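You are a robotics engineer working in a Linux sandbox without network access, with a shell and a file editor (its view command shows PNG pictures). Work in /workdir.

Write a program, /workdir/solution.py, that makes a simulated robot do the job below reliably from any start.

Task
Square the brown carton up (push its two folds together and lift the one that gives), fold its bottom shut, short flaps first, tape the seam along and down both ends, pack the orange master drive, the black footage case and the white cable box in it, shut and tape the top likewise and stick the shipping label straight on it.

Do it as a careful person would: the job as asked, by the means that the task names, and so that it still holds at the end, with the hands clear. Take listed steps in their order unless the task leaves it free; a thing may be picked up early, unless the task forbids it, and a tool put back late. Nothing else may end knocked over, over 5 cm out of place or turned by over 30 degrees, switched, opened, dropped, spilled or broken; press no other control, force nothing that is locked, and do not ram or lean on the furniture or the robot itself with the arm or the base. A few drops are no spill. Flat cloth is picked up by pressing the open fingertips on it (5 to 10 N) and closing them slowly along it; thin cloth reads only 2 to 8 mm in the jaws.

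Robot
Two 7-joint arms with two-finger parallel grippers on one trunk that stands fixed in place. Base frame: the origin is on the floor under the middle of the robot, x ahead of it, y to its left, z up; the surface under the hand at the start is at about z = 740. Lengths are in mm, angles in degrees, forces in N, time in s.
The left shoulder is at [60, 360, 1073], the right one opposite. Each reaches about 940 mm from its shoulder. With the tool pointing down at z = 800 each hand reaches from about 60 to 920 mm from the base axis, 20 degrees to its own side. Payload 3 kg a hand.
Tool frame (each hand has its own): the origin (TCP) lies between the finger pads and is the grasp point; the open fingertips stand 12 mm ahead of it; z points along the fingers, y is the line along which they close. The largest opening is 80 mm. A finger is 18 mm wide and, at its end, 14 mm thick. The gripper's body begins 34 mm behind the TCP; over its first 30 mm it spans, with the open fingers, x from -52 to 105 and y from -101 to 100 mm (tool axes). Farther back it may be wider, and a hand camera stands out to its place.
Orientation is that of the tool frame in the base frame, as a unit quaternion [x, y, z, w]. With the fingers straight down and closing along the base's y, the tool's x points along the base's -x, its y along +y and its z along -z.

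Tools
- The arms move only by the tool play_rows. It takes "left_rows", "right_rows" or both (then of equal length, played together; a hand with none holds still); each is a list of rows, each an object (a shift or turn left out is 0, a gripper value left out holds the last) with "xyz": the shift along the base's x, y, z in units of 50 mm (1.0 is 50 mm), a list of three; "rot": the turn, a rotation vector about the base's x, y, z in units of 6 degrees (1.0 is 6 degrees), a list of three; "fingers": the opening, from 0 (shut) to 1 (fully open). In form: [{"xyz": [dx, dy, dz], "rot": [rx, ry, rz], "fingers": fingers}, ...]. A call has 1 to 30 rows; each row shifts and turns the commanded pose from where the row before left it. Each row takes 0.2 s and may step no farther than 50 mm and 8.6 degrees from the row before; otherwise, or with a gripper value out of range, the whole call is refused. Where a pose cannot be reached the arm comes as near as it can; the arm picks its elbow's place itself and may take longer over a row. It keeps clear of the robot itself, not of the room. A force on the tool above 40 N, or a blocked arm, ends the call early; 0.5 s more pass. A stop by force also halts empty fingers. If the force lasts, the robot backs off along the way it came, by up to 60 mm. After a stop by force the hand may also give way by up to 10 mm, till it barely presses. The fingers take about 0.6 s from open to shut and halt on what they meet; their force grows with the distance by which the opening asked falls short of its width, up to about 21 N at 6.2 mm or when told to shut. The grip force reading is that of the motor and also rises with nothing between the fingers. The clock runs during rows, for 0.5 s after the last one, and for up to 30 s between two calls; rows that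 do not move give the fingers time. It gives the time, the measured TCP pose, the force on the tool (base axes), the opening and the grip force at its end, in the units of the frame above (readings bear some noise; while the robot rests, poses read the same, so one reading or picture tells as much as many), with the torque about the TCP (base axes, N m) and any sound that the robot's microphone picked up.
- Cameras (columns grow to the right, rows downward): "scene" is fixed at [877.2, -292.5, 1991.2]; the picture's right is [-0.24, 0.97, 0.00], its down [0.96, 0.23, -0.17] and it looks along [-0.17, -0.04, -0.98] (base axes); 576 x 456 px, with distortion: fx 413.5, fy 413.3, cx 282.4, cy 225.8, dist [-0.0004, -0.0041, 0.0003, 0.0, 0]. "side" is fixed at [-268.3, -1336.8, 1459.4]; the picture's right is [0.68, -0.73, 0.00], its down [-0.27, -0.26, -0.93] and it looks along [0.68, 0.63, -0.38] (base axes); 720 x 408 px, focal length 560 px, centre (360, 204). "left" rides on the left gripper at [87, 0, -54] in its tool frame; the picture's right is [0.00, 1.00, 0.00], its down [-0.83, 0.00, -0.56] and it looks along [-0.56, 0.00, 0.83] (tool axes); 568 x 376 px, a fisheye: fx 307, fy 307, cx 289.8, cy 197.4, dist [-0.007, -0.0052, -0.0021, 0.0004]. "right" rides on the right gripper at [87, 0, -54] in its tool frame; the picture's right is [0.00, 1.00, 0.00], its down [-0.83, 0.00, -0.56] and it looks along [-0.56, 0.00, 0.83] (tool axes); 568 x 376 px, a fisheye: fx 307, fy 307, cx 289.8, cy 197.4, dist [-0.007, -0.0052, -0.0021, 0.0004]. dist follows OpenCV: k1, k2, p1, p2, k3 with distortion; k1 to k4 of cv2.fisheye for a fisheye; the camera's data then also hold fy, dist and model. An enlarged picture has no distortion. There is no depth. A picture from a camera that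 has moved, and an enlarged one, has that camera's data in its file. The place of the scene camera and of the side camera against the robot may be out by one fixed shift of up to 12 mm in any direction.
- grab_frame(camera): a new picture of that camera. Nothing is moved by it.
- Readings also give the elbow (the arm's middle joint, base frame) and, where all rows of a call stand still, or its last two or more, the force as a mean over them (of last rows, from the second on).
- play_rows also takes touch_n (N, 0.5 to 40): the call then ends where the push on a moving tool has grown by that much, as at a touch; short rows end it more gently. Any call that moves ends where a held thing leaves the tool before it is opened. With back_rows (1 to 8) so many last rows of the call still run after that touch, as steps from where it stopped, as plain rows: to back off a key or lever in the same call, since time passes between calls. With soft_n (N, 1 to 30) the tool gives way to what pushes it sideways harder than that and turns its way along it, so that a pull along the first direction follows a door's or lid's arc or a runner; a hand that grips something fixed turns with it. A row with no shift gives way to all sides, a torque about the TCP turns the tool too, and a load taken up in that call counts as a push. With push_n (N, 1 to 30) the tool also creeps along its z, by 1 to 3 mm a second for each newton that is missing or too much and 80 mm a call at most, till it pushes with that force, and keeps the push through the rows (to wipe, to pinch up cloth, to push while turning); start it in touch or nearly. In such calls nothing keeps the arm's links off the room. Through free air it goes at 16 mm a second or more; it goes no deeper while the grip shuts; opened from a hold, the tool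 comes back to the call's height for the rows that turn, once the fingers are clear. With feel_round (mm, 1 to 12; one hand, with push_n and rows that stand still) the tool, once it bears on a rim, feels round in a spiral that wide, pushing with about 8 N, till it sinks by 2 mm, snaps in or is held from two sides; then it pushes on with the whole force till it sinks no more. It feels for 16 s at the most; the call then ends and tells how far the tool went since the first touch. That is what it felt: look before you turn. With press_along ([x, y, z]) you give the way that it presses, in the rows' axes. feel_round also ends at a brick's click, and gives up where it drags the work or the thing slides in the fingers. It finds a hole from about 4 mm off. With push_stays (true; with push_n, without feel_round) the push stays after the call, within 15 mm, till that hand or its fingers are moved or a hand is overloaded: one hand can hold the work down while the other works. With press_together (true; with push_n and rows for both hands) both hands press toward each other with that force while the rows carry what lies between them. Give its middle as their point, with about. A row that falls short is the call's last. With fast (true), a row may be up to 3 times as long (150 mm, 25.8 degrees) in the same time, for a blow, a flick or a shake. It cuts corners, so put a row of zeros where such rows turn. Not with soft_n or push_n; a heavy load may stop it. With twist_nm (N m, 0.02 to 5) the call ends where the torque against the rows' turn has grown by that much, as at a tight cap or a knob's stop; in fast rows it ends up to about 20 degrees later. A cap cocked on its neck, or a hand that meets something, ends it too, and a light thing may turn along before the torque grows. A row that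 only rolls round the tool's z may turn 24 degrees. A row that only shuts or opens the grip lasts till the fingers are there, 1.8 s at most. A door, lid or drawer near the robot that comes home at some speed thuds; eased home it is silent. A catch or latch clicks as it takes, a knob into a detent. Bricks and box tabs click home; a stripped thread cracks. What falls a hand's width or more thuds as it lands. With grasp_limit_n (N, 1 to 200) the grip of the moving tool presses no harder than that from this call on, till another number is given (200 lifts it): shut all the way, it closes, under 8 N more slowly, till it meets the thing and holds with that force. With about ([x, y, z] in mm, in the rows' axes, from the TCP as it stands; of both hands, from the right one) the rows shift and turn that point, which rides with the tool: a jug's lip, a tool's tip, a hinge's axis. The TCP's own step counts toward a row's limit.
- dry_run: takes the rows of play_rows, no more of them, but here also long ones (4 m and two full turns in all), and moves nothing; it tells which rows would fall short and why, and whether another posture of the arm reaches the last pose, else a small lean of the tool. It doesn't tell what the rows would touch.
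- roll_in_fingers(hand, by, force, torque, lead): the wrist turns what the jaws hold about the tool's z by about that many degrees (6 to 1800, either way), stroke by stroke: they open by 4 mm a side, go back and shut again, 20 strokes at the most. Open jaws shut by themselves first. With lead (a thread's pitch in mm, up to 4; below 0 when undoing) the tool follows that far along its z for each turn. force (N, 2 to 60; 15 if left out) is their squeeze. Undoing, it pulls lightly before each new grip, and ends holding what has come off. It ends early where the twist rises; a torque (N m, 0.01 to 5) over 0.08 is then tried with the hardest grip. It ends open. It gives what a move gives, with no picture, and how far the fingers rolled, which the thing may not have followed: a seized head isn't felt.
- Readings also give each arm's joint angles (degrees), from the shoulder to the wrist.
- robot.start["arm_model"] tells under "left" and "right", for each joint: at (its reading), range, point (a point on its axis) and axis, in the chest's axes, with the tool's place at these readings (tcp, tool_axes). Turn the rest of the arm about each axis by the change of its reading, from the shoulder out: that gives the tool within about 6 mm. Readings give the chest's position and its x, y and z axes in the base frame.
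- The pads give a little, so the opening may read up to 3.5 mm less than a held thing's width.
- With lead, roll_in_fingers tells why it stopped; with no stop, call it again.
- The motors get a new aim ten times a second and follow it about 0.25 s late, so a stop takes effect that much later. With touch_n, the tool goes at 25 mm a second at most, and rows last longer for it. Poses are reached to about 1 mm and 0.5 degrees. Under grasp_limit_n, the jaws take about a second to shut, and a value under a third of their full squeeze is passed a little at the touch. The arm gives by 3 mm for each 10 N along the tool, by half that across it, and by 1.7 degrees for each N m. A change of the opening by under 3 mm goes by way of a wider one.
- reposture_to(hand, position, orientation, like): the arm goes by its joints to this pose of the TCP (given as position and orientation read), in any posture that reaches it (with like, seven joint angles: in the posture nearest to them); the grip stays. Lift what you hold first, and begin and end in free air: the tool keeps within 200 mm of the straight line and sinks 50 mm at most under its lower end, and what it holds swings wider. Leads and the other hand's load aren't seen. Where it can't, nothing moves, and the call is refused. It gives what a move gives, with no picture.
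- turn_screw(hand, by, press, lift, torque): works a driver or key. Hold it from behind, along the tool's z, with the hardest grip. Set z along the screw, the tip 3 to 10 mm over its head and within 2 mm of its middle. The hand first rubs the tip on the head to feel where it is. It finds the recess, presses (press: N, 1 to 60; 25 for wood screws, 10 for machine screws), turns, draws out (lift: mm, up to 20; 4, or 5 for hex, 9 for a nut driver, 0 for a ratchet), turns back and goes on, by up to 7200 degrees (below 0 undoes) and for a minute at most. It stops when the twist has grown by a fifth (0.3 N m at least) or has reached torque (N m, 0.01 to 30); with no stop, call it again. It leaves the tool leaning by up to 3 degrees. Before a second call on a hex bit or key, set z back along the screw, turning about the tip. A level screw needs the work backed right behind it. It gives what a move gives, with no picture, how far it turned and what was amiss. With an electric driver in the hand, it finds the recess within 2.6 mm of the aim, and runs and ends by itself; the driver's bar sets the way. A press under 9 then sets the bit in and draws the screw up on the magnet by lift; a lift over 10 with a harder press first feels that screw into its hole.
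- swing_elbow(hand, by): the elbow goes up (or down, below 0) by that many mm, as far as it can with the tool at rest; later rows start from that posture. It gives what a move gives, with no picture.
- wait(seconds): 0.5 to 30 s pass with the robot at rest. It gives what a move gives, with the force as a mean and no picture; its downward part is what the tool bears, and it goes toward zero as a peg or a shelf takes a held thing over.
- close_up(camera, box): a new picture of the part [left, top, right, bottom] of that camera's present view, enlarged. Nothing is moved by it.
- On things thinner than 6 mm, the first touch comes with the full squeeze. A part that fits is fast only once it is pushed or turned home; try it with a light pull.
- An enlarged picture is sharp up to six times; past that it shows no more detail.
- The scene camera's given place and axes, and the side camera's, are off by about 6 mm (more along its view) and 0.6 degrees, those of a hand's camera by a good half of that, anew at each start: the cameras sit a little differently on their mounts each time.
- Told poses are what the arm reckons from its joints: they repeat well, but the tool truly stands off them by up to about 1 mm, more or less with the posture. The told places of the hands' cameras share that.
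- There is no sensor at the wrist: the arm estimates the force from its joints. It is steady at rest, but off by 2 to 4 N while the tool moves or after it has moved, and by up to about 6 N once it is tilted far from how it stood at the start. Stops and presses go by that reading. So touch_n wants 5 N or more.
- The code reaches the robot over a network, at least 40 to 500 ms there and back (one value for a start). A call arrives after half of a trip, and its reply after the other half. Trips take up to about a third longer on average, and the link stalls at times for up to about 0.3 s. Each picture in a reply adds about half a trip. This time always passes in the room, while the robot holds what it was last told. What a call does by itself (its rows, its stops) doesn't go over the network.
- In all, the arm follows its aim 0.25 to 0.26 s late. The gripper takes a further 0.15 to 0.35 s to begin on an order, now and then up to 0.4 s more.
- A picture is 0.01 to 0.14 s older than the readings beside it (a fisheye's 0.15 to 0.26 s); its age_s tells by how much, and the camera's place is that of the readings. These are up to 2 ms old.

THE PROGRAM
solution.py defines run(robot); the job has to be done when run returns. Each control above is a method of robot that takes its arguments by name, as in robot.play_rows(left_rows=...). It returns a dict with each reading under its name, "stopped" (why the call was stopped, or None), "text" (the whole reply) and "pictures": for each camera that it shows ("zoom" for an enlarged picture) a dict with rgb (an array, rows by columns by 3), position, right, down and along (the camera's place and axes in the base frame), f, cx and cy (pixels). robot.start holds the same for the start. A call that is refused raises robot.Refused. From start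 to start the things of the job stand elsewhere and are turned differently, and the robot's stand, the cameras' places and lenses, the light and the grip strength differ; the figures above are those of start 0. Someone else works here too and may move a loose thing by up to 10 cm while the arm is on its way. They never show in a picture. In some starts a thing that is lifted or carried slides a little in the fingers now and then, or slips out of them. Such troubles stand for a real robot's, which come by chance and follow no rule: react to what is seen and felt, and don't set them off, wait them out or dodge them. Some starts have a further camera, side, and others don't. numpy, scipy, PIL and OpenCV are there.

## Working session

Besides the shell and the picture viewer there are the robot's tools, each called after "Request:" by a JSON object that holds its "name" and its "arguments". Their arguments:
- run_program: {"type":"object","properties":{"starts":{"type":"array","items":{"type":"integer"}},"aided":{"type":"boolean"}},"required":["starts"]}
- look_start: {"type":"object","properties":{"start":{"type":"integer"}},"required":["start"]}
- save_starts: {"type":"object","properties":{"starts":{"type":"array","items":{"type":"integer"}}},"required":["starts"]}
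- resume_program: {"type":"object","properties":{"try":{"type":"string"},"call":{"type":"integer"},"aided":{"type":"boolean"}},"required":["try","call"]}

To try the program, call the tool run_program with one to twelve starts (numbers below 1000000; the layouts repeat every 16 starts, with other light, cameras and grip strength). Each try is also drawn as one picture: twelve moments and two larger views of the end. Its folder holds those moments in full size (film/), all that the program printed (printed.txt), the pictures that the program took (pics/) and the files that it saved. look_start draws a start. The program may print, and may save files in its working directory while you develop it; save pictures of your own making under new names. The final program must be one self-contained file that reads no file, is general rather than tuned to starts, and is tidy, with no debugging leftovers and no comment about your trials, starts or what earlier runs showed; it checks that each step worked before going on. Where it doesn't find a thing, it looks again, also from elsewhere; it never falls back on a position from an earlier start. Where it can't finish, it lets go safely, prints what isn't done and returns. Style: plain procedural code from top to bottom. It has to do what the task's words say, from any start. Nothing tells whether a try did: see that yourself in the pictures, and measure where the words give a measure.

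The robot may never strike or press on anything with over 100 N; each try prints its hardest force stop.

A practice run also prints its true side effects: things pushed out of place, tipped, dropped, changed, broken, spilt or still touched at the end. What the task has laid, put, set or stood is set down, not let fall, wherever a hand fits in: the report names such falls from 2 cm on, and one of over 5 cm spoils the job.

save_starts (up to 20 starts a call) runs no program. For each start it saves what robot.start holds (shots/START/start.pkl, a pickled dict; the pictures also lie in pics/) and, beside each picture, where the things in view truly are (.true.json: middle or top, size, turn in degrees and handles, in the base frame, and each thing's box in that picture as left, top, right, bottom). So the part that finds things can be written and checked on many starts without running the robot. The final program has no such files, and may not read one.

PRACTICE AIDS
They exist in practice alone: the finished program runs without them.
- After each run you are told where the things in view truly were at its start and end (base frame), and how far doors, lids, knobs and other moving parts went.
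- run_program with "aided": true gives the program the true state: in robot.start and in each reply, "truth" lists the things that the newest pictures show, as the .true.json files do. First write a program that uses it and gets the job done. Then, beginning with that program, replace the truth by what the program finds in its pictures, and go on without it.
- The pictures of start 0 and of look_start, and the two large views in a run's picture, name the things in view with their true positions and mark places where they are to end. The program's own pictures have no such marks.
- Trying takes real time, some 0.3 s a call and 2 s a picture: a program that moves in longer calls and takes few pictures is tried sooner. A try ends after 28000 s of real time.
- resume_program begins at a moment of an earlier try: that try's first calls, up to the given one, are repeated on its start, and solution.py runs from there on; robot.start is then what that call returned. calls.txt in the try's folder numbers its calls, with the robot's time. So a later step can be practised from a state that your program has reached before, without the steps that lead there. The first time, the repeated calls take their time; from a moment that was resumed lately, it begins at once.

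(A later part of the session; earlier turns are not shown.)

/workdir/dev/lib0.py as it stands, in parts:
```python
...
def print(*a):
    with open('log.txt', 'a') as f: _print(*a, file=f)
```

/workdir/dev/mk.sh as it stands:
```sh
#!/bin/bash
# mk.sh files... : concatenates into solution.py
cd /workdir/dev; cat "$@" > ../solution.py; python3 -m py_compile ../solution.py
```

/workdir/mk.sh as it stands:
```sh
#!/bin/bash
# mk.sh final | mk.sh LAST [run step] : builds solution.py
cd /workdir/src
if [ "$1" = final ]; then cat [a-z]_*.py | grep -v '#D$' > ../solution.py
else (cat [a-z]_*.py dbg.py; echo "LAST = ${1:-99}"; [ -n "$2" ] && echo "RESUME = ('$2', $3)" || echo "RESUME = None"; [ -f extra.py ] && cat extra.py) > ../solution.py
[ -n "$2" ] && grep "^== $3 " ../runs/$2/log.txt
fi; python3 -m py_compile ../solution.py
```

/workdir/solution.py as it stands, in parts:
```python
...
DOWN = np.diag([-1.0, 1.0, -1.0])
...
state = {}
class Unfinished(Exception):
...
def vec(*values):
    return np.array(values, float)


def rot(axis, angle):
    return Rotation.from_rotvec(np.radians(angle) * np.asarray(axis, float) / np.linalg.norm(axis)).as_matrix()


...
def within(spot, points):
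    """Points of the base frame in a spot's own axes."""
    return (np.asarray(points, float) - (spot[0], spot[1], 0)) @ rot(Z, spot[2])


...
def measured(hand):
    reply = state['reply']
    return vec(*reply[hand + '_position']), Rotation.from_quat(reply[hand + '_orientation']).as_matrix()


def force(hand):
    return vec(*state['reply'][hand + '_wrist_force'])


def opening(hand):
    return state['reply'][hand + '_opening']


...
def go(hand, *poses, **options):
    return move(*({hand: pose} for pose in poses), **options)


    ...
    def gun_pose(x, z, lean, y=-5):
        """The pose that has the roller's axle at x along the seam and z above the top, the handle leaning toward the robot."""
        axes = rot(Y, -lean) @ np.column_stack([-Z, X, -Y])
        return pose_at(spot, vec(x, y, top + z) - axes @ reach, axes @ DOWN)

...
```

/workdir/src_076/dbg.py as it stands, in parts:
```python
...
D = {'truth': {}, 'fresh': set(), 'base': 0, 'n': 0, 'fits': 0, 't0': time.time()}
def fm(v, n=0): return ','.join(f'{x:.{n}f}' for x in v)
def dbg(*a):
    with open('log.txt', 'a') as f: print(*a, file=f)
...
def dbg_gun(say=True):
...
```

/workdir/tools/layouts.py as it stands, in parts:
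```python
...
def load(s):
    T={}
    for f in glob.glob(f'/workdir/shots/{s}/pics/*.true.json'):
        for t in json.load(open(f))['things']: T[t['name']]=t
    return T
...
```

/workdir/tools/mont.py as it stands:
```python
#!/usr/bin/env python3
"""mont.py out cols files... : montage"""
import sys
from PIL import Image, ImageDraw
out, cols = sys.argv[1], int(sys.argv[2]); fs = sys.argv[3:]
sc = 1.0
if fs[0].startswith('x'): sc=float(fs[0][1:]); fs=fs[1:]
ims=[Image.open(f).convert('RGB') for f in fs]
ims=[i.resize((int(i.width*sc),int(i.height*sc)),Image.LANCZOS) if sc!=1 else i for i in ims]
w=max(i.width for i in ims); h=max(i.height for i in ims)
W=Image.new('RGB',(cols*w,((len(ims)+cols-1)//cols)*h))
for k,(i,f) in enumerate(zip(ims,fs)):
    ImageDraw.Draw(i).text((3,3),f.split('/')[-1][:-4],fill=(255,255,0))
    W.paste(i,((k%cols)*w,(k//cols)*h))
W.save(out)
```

View /workdir/pics/m.png

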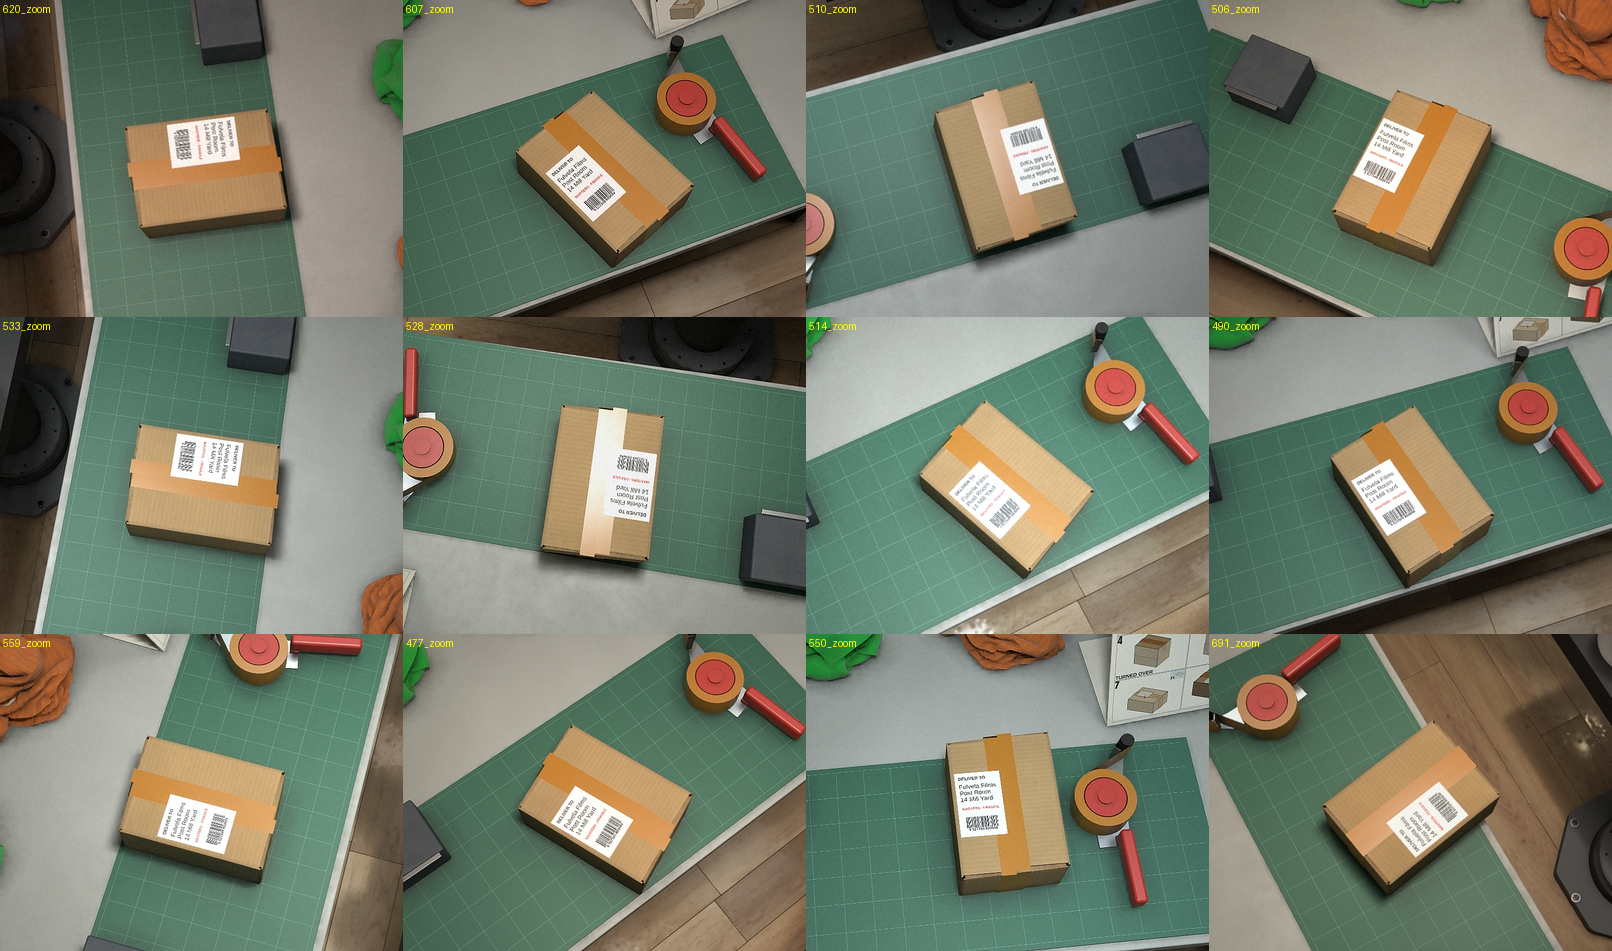

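```bash
cd /workdir && cat > tools/endpics.py <<'EOF'
import sys,os,json
for d in sys.argv[1:]:
    ns=sorted(n[:-4] for n in os.listdir(d+'/pics') if n.endswith('.png'))
    for a,n in zip(ns,ns[1:]):
        if n.endswith('zoom') and a.endswith('right'):
            j=json.load(open(f'{d}/pics/{n}.json'))
            if j['position'][2]<1250: print(f'{d}/pics/{n}.png')
EOF
python3 tools/endpics.py runs/076_start170 runs/076_start180 | wc -l; python3 tools/mont.py /workdir/pics/m.png 4 x0.68 $(python3 tools/endpics.py runs/076_start170 runs/076_start180)
```

```text
25
```

View /workdir/pics/m.png

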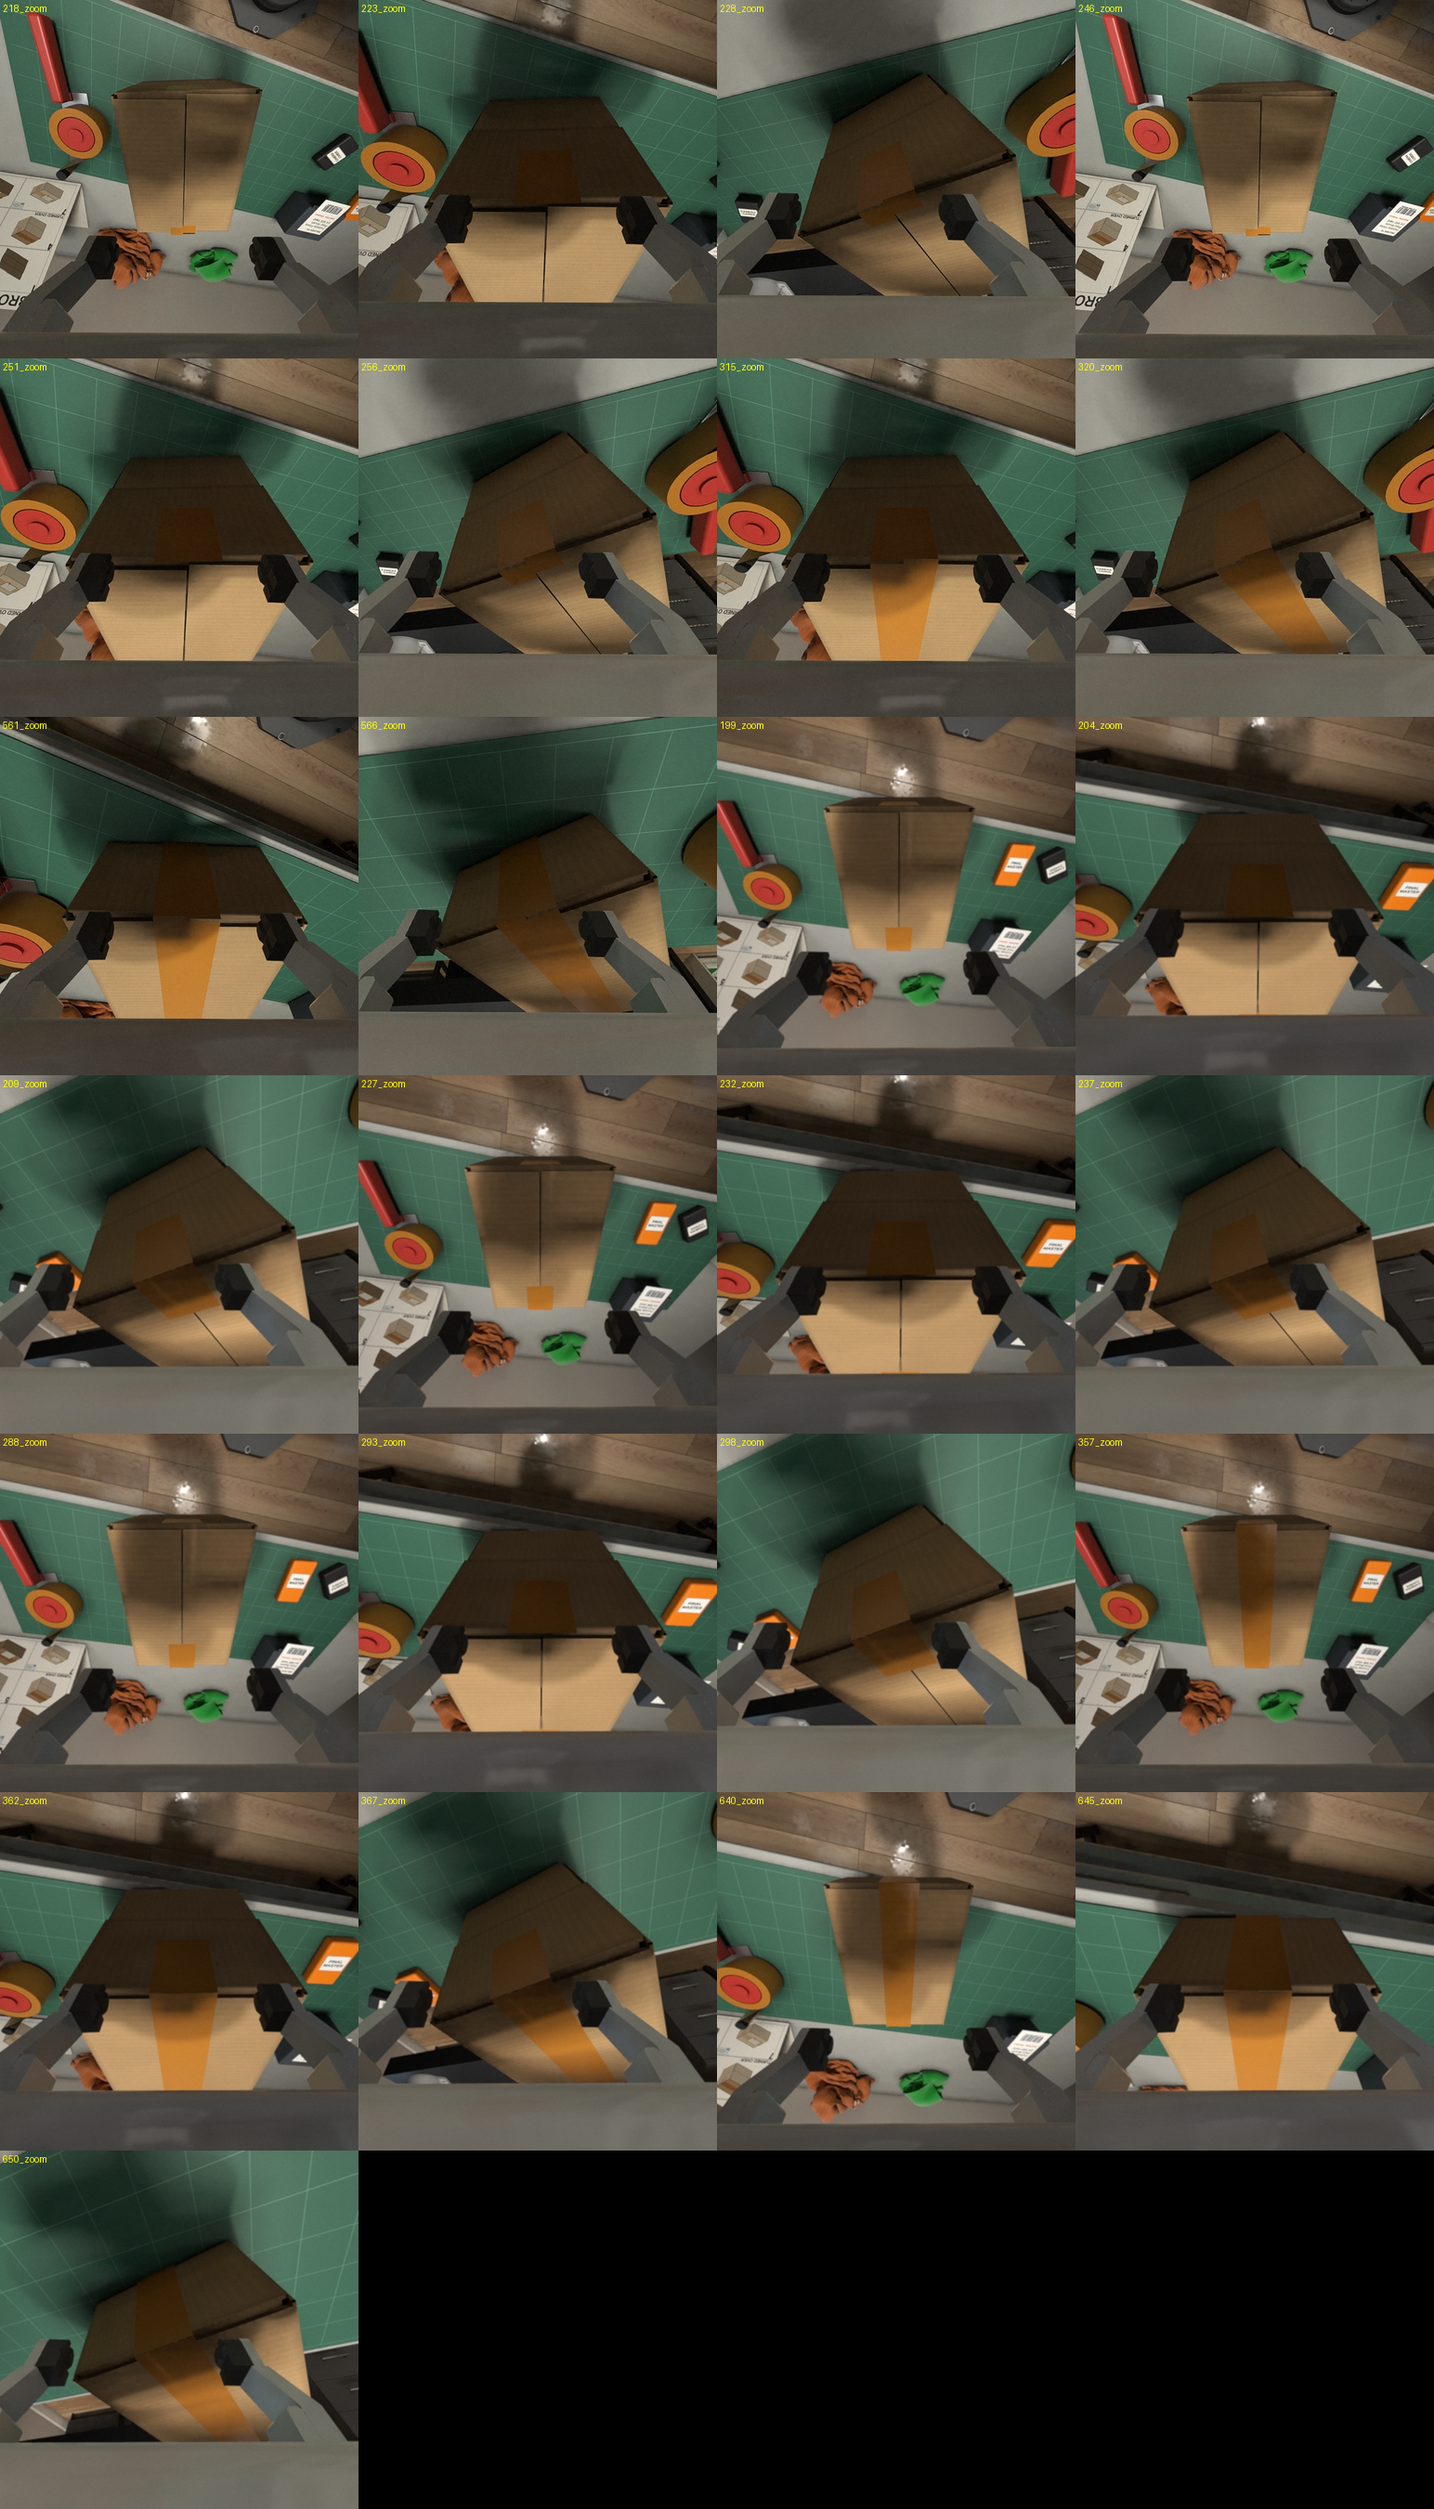

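```bash
cd /workdir; cp solution.py dev/final_076.py; cat > src/extra.py <<'EOF'
DETAIL = True
def dbg_roller(stages, options, gun_pose, spot, top, reach):
    fine = options['step'] < 20 and stages[0][0] > 0
    if 'push_n' in options and stages[0][0] > 0: stages = [(37, 10, 12), stages[0]]
    if not fine: return go('right', *(gun_pose(*s) for s in stages), **options)
    for st in stages:
        n = len(state['heard']); x, z, lean = st[:3]
        go('right', gun_pose(*st), **options); r = state['reply']
        p, R = measured('right'); g = within(spot, p + R @ DOWN.T @ reach) - top * Z
        T = D['truth']; sk = [f"{T[k]['now']:.1f}" for k in ('brown carton right wall', 'brown carton left wall') if k in D['fresh']][:1]
        dbg(f" R {x - 123.6:.0f},{z},{lean} d{g[0] - x:.1f},{g[2] - z:.1f} F{fm((force('right') @ rot(Z, spot[2]))[::2])} T{(vec(*r['right_wrist_torque']) @ rot(Z, spot[2]))[1]:.2f} o{opening('right'):.1f}", dbg_gun(False), 'sk', *sk, state['heard'][n:])
EOF
./mk.sh 4; for f in runs/06[2-4]*/log.txt runs/073*/log.txt; do sed -n '/^== 4 /,/^== 5 /p' $f | grep "\] \(held\|pressed\|free\|mid\|near\)" | grep -o "pressed [0-9]*\|rw[0-9]*" | tr '\n' ' '; echo; done | sed 's/\(rw88 \)\+/rw88 /g' | sort | uniq -c
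```

```text
      1 
      3 pressed 14 
      5 pressed 7 
      1 pressed 7 rw88 
      1 rw88 pressed 14 rw88 
      1 rw88 pressed 7 
     33 rw88 pressed 7 rw88 
      1 rw88 pressed 7 rw88 pressed 7 rw88 
```

Request:
{"name": "run_program", "arguments": {"starts": [170,180,164,154], "aided": true}}

```text
start 170: the program ran to its end; ended at 441 s after 198 calls; force stops 0; side effects: none; picture: runs/077_start170/film.png
truly, at the start (base frame, mm): brown carton middle [573.0, -72.0, 746.0], turned -90.0 degrees; orange master drive middle [647.0, 309.0, 755.0], turned -77.0 degrees; brown carton inside top [529.0, -71.0, 832.0], turned -90.0 degrees; black footage case middle [522.0, 105.0, 756.0], turned -113.0 degrees; white cable box middle [448.0, 305.0, 760.0], turned -24.0 degrees; shipping label middle [679.0, 153.0, 819.0], turned -90.0 degrees; brown carton back top flap middle [666.0, -242.0, 756.0], turned to 0.0 degrees (shut 90.0, open 0.0); brown carton back wall middle [572.0, -242.0, 756.0], turned to 178.0 degrees (shut 90.0, open 0.0); green packing mat middle [588.0, -157.0, 742.0], turned -90.0 degrees; brown carton right wall middle [572.0, -277.0, 749.0], turned to 2.0 degrees (shut 90.0, open 0.0); brown carton front top flap middle [667.0, -72.0, 746.0], turned to 0.0 degrees (shut 90.0, open 0.0); brown carton left top flap middle [663.0, -37.0, 753.0], turned to 0.0 degrees (shut 90.0, open 0.0); brown carton back bottom flap middle [478.0, -241.0, 756.0], turned to 0.0 degrees (shut 90.0, open 0.0); brown carton left wall middle [573.0, -37.0, 753.0], turned to 2.0 degrees (shut 90.0, open 0.0); brown carton right bottom flap middle [482.0, -276.0, 749.0], turned to -0.0 degrees (shut 90.0, open 0.0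); brown carton front bottom flap middle [479.0, -71.0, 746.0], turned to 0.0 degrees (shut 90.0, open 0.0)
truly, at the end (base frame, mm): brown carton middle [611.0, -350.0, 880.0], turned 16.0 degrees; orange master drive middle [647.0, 309.0, 755.0], turned -77.0 degrees; brown carton inside top [587.0, -266.0, 925.0], turned 16.0 degrees; black footage case middle [522.0, 105.0, 756.0], turned -113.0 degrees; white cable box middle [448.0, 305.0, 760.0], turned -24.0 degrees; shipping label middle [679.0, 153.0, 819.0], turned -90.0 degrees; brown carton right bottom flap middle [665.0, -242.0, 926.0], turned to 91.8 degrees (shut 90.0, open 0.0); brown carton right wall middle [707.0, -231.0, 880.0], turned to 87.8 degrees (shut 90.0, open 0.0); brown carton back bottom flap middle [581.0, -223.0, 931.0], turned to 90.2 degrees (shut 90.0, open 0.0); brown carton front bottom flap middle [599.0, -308.0, 931.0], turned to 90.3 degrees (shut 90.0, open 0.0); brown carton back wall middle [569.0, -181.0, 880.0], turned to 92.2 degrees (shut 90.0, open 0.0); brown carton left bottom flap middle [515.0, -289.0, 926.0], turned to 92.2 degrees (shut 90.0, open 0.0); brown carton right top flap middle [707.0, -232.0, 791.0], turned to -0.0 degrees (shut 90.0, open 0.0); brown carton left wall middle [473.0, -300.0, 880.0], turned to 87.8 degrees (shut 90.0, open 0.0); brown carton back top flap middle [569.0, -182.0, 787.0], turned to 1.0 degrees (shut 90.0, open 0.0); brown carton front top flap middle [611.0, -349.0, 787.0], turned to 1.1 degrees (shut 90.0, open 0.0)
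truly, parts that move: brown carton back top flap turns from 90 (shut) to 0 (open) degrees: 0 at the start, 0 to 2.7 on the way, 1 at the end; brown carton back wall turns from 90 (shut) to 0 (open) degrees: 178 at the start, 46.1 to 178 on the way, 92.2 at the end; brown carton right wall turns from 90 (shut) to 0 (open) degrees: 2 at the start, 2 to 133.9 on the way, 87.8 at the end; brown carton front top flap turns from 90 (shut) to 0 (open) degrees: 0 at the start, 0 to 1.1 on the way, 1.1 at the end; brown carton left top flap turns from 90 (shut) to 0 (open) degrees: 0 at the start, 0 to 0 on the way, 0 at the end; brown carton back bottom flap turns from 90 (shut) to 0 (open) degrees: 0 at the start, 0 to 90.3 on the way, 90.2 at the end; brown carton left wall turns from 90 (shut) to 0 (open) degrees: 2 at the start, 2 to 133.9 on the way, 87.8 at the end; brown carton right bottom flap turns from 90 (shut) to 0 (open) degrees: -0 at the start, -0 to 162.4 on the way, 91.8 at the end
Done: the carton is packed, taped and labelled.

start 180: the program ran to its end; ended at 591 s after 291 calls; force stops 0; side effects: none; picture: runs/077_start180/film.png
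truly, at the start (base frame, mm): brown carton middle [656.0, -181.0, 746.0], turned -90.0 degrees; orange master drive middle [583.0, 24.0, 755.0], turned 96.0 degrees; brown carton inside top [611.0, -181.0, 832.0], turned -90.0 degrees; black footage case middle [567.0, 122.0, 756.0], turned -46.0 degrees; white cable box middle [644.0, 313.0, 758.0], turned 171.0 degrees; shipping label middle [785.0, 90.0, 819.0], turned -90.0 degrees; brown carton back bottom flap middle [562.0, -351.0, 756.0], turned to 0.0 degrees (shut 90.0, open 0.0); brown carton back wall middle [655.0, -351.0, 756.0], turned to 178.0 degrees (shut 90.0, open 0.0); brown carton right bottom flap middle [565.0, -386.0, 749.0], turned to -0.0 degrees (shut 90.0, open 0.0); brown carton front bottom flap middle [562.0, -181.0, 746.0], turned to 0.0 degrees (shut 90.0, open 0.0); brown carton left bottom flap middle [566.0, -146.0, 753.0], turned to 0.0 degrees (shut 90.0, open 0.0); brown carton right wall middle [655.0, -386.0, 749.0], turned to 2.0 degrees (shut 90.0, open 0.0); brown carton left wall middle [656.0, -146.0, 753.0], turned to 2.0 degrees (shut 90.0, open 0.0); green packing mat middle [695.0, -220.0, 742.0], turned -90.0 degrees; brown carton back top flap middle [749.0, -351.0, 756.0], turned to 0.0 degrees (shut 90.0, open 0.0); brown carton front top flap middle [750.0, -181.0, 746.0], turned to 0.0 degrees (shut 90.0, open 0.0)
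truly, at the end (base frame, mm): brown carton middle [631.0, -341.0, 880.0], turned 11.0 degrees; orange master drive middle [583.0, 24.0, 755.0], turned 96.0 degrees; brown carton inside top [615.0, -256.0, 925.0], turned 11.0 degrees; black footage case middle [567.0, 122.0, 756.0], turned -46.0 degrees; white cable box middle [644.0, 314.0, 758.0], turned 171.0 degrees; shipping label middle [785.0, 90.0, 819.0], turned -90.0 degrees; brown carton right bottom flap middle [692.0, -241.0, 926.0], turned to 91.0 degrees (shut 90.0, open 0.0); brown carton right wall middle [734.0, -232.0, 880.0], turned to 90.2 degrees (shut 90.0, open 0.0); brown carton front bottom flap middle [623.0, -298.0, 931.0], turned to 90.3 degrees (shut 90.0, open 0.0); brown carton back bottom flap middle [606.0, -213.0, 931.0], turned to 90.3 degrees (shut 90.0, open 0.0); brown carton back wall middle [597.0, -170.0, 880.0], turned to 89.8 degrees (shut 90.0, open 0.0); brown carton left bottom flap middle [537.0, -270.0, 926.0], turned to 91.1 degrees (shut 90.0, open 0.0); brown carton right top flap middle [734.0, -232.0, 791.0], turned to 0.0 degrees (shut 90.0, open 0.0); brown carton left wall middle [495.0, -279.0, 880.0], turned to 90.2 degrees (shut 90.0, open 0.0); brown carton front top flap middle [631.0, -340.0, 787.0], turned to 1.1 degrees (shut 90.0, open 0.0); brown carton back top flap middle [598.0, -171.0, 787.0], turned to 1.4 degrees (shut 90.0, open 0.0)
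truly, parts that move: brown carton back bottom flap turns from 90 (shut) to 0 (open) degrees: 0 at the start, 0 to 90.3 on the way, 90.3 at the end; brown carton back wall turns from 90 (shut) to 0 (open) degrees: 178 at the start, 47.2 to 178 on the way, 89.8 at the end; brown carton right bottom flap turns from 90 (shut) to 0 (open) degrees: -0 at the start, -0 to 162.5 on the way, 91 at the end; brown carton front bottom flap turns from 90 (shut) to 0 (open) degrees: 0 at the start, 0 to 90.3 on the way, 90.3 at the end; brown carton left bottom flap turns from 90 (shut) to 0 (open) degrees: 0 at the start, 0 to 162.3 on the way, 91.1 at the end; brown carton right wall turns from 90 (shut) to 0 (open) degrees: 2 at the start, 2 to 132.8 on the way, 90.2 at the end; brown carton left wall turns from 90 (shut) to 0 (open) degrees: 2 at the start, 2 to 132.8 on the way, 90.2 at the end; brown carton back top flap turns from 90 (shut) to 0 (open) degrees: 0 at the start, 0 to 2.6 on the way, 1.4 at the end
An attempt to tape the bottom failed: the tape does not run along the seam and down both ends
Done: the carton is packed, taped and labelled.

start 164: the program ran to its end; ended at 429 s after 184 calls; force stops 0; side effects: none; picture: runs/077_start164/film.png
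truly, at the start (base frame, mm): brown carton middle [656.0, -181.0, 746.0], turned -90.0 degrees; orange master drive middle [583.0, 24.0, 755.0], turned 96.0 degrees; brown carton inside top [611.0, -181.0, 832.0], turned -90.0 degrees; black footage case middle [567.0, 122.0, 756.0], turned -46.0 degrees; white cable box middle [644.0, 314.0, 758.0], turned 171.0 degrees; shipping label middle [785.0, 90.0, 819.0], turned -90.0 degrees; brown carton front bottom flap middle [562.0, -181.0, 746.0], turned to 0.0 degrees (shut 90.0, open 0.0); brown carton left bottom flap middle [566.0, -146.0, 753.0], turned to 0.0 degrees (shut 90.0, open 0.0); brown carton back bottom flap middle [562.0, -351.0, 756.0], turned to 0.0 degrees (shut 90.0, open 0.0); brown carton right bottom flap middle [566.0, -386.0, 749.0], turned to -0.0 degrees (shut 90.0, open 0.0); brown carton left wall middle [656.0, -146.0, 753.0], turned to 2.0 degrees (shut 90.0, open 0.0); brown carton back wall middle [656.0, -351.0, 756.0], turned to 178.0 degrees (shut 90.0, open 0.0); green packing mat middle [695.0, -220.0, 742.0], turned -90.0 degrees; brown carton right wall middle [656.0, -386.0, 749.0], turned to 2.0 degrees (shut 90.0, open 0.0); brown carton left top flap middle [746.0, -146.0, 753.0], turned to 0.0 degrees (shut 90.0, open 0.0); brown carton front top flap middle [750.0, -181.0, 746.0], turned to 0.0 degrees (shut 90.0, open 0.0)
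truly, at the end (base frame, mm): brown carton middle [626.0, -341.0, 880.0], turned 12.0 degrees; orange master drive middle [583.0, 24.0, 755.0], turned 96.0 degrees; brown carton inside top [609.0, -256.0, 925.0], turned 12.0 degrees; black footage case middle [567.0, 122.0, 756.0], turned -46.0 degrees; white cable box middle [644.0, 314.0, 758.0], turned 171.0 degrees; shipping label middle [785.0, 90.0, 819.0], turned -90.0 degrees; brown carton right bottom flap middle [689.0, -238.0, 923.0], turned to 95.0 degrees (shut 90.0, open 0.0); brown carton right wall middle [731.0, -231.0, 880.0], turned to 87.8 degrees (shut 90.0, open 0.0); brown carton back bottom flap middle [606.0, -212.0, 931.0], turned to 90.2 degrees (shut 90.0, open 0.0); brown carton front bottom flap middle [617.0, -299.0, 931.0], turned to 90.3 degrees (shut 90.0, open 0.0); brown carton back wall middle [598.0, -170.0, 880.0], turned to 92.2 degrees (shut 90.0, open 0.0); brown carton left bottom flap middle [535.0, -272.0, 923.0], turned to 95.0 degrees (shut 90.0, open 0.0); brown carton right top flap middle [731.0, -231.0, 791.0], turned to 0.0 degrees (shut 90.0, open 0.0); brown carton left wall middle [493.0, -279.0, 880.0], turned to 87.8 degrees (shut 90.0, open 0.0); brown carton back top flap middle [598.0, -171.0, 787.0], turned to 1.4 degrees (shut 90.0, open 0.0); brown carton front top flap middle [626.0, -340.0, 787.0], turned to 1.0 degrees (shut 90.0, open 0.0)
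truly, parts that move: brown carton front bottom flap turns from 90 (shut) to 0 (open) degrees: 0 at the start, -0.2 to 90.4 on the way, 90.3 at the end; brown carton left bottom flap turns from 90 (shut) to 0 (open) degrees: 0 at the start, 0 to 162.2 on the way, 95 at the end; brown carton back bottom flap turns from 90 (shut) to 0 (open) degrees: 0 at the start, 0 to 90.4 on the way, 90.2 at the end; brown carton right bottom flap turns from 90 (shut) to 0 (open) degrees: -0 at the start, -0 to 161.5 on the way, 95 at the end; brown carton left wall turns from 90 (shut) to 0 (open) degrees: 2 at the start, 2 to 132.7 on the way, 87.8 at the end; brown carton back wall turns from 90 (shut) to 0 (open) degrees: 178 at the start, 47.3 to 178 on the way, 92.2 at the end; brown carton right wall turns from 90 (shut) to 0 (open) degrees: 2 at the start, 2 to 132.7 on the way, 87.8 at the end; brown carton left top flap turns from 90 (shut) to 0 (open) degrees: 0 at the start, 0 to 0 on the way, 0 at the end
Done: the carton is packed, taped and labelled.

start 154: the program ran to its end; ended at 434 s after 197 calls; force stops 0; side effects: none; picture: runs/077_start154/film.png
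truly, at the start (base frame, mm): brown carton middle [573.0, -72.0, 746.0], turned -90.0 degrees; orange master drive middle [647.0, 309.0, 755.0], turned -77.0 degrees; brown carton inside top [529.0, -71.0, 832.0], turned -90.0 degrees; black footage case middle [522.0, 105.0, 756.0], turned -113.0 degrees; white cable box middle [448.0, 305.0, 760.0], turned -24.0 degrees; shipping label middle [679.0, 153.0, 819.0], turned -90.0 degrees; green packing mat middle [588.0, -157.0, 742.0], turned -90.0 degrees; brown carton left wall middle [573.0, -37.0, 753.0], turned to 2.0 degrees (shut 90.0, open 0.0); brown carton back wall middle [572.0, -242.0, 756.0], turned to 178.0 degrees (shut 90.0, open 0.0); brown carton front bottom flap middle [479.0, -71.0, 746.0], turned to 0.0 degrees (shut 90.0, open 0.0); brown carton left bottom flap middle [483.0, -36.0, 753.0], turned to 0.0 degrees (shut 90.0, open 0.0); brown carton back bottom flap middle [478.0, -241.0, 756.0], turned to 0.0 degrees (shut 90.0, open 0.0); brown carton front top flap middle [667.0, -72.0, 746.0], turned to 0.0 degrees (shut 90.0, open 0.0); brown carton left top flap middle [663.0, -37.0, 753.0], turned to 0.0 degrees (shut 90.0, open 0.0); brown carton back top flap middle [666.0, -242.0, 756.0], turned to 0.0 degrees (shut 90.0, open 0.0); brown carton right wall middle [572.0, -277.0, 749.0], turned to 2.0 degrees (shut 90.0, open 0.0)
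truly, at the end (base frame, mm): brown carton middle [611.0, -352.0, 880.0], turned 15.0 degrees; orange master drive middle [647.0, 309.0, 755.0], turned -77.0 degrees; brown carton inside top [588.0, -268.0, 925.0], turned 15.0 degrees; black footage case middle [522.0, 105.0, 756.0], turned -113.0 degrees; white cable box middle [448.0, 305.0, 760.0], turned -24.0 degrees; shipping label middle [680.0, 153.0, 819.0], turned -90.0 degrees; brown carton right bottom flap middle [667.0, -245.0, 926.0], turned to 91.7 degrees (shut 90.0, open 0.0); brown carton right wall middle [709.0, -235.0, 880.0], turned to 87.8 degrees (shut 90.0, open 0.0); brown carton back bottom flap middle [583.0, -224.0, 931.0], turned to 90.2 degrees (shut 90.0, open 0.0); brown carton front bottom flap middle [600.0, -310.0, 931.0], turned to 90.2 degrees (shut 90.0, open 0.0); brown carton back wall middle [572.0, -183.0, 880.0], turned to 92.2 degrees (shut 90.0, open 0.0); brown carton left bottom flap middle [516.0, -289.0, 926.0], turned to 91.2 degrees (shut 90.0, open 0.0); brown carton right top flap middle [709.0, -235.0, 791.0], turned to 0.0 degrees (shut 90.0, open 0.0); brown carton left wall middle [474.0, -299.0, 880.0], turned to 87.8 degrees (shut 90.0, open 0.0); brown carton back top flap middle [572.0, -184.0, 787.0], turned to 1.5 degrees (shut 90.0, open 0.0); brown carton front top flap middle [611.0, -351.0, 787.0], turned to 1.1 degrees (shut 90.0, open 0.0)
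truly, parts that move: brown carton left wall turns from 90 (shut) to 0 (open) degrees: 2 at the start, 2 to 134 on the way, 87.8 at the end; brown carton back wall turns from 90 (shut) to 0 (open) degrees: 178 at the start, 46 to 178 on the way, 92.2 at the end; brown carton front bottom flap turns from 90 (shut) to 0 (open) degrees: 0 at the start, -0.3 to 90.3 on the way, 90.2 at the end; brown carton left bottom flap turns from 90 (shut) to 0 (open) degrees: 0 at the start, 0 to 163.2 on the way, 91.2 at the end; brown carton back bottom flap turns from 90 (shut) to 0 (open) degrees: 0 at the start, 0 to 90.3 on the way, 90.2 at the end; brown carton front top flap turns from 90 (shut) to 0 (open) degrees: 0 at the start, 0 to 1.1 on the way, 1.1 at the end; brown carton left top flap turns from 90 (shut) to 0 (open) degrees: 0 at the start, 0 to 0 on the way, 0 at the end; brown carton back top flap turns from 90 (shut) to 0 (open) degrees: 0 at the start, -0.1 to 2.4 on the way, 1.5 at the end
Done: the carton is packed, taped and labelled.
```

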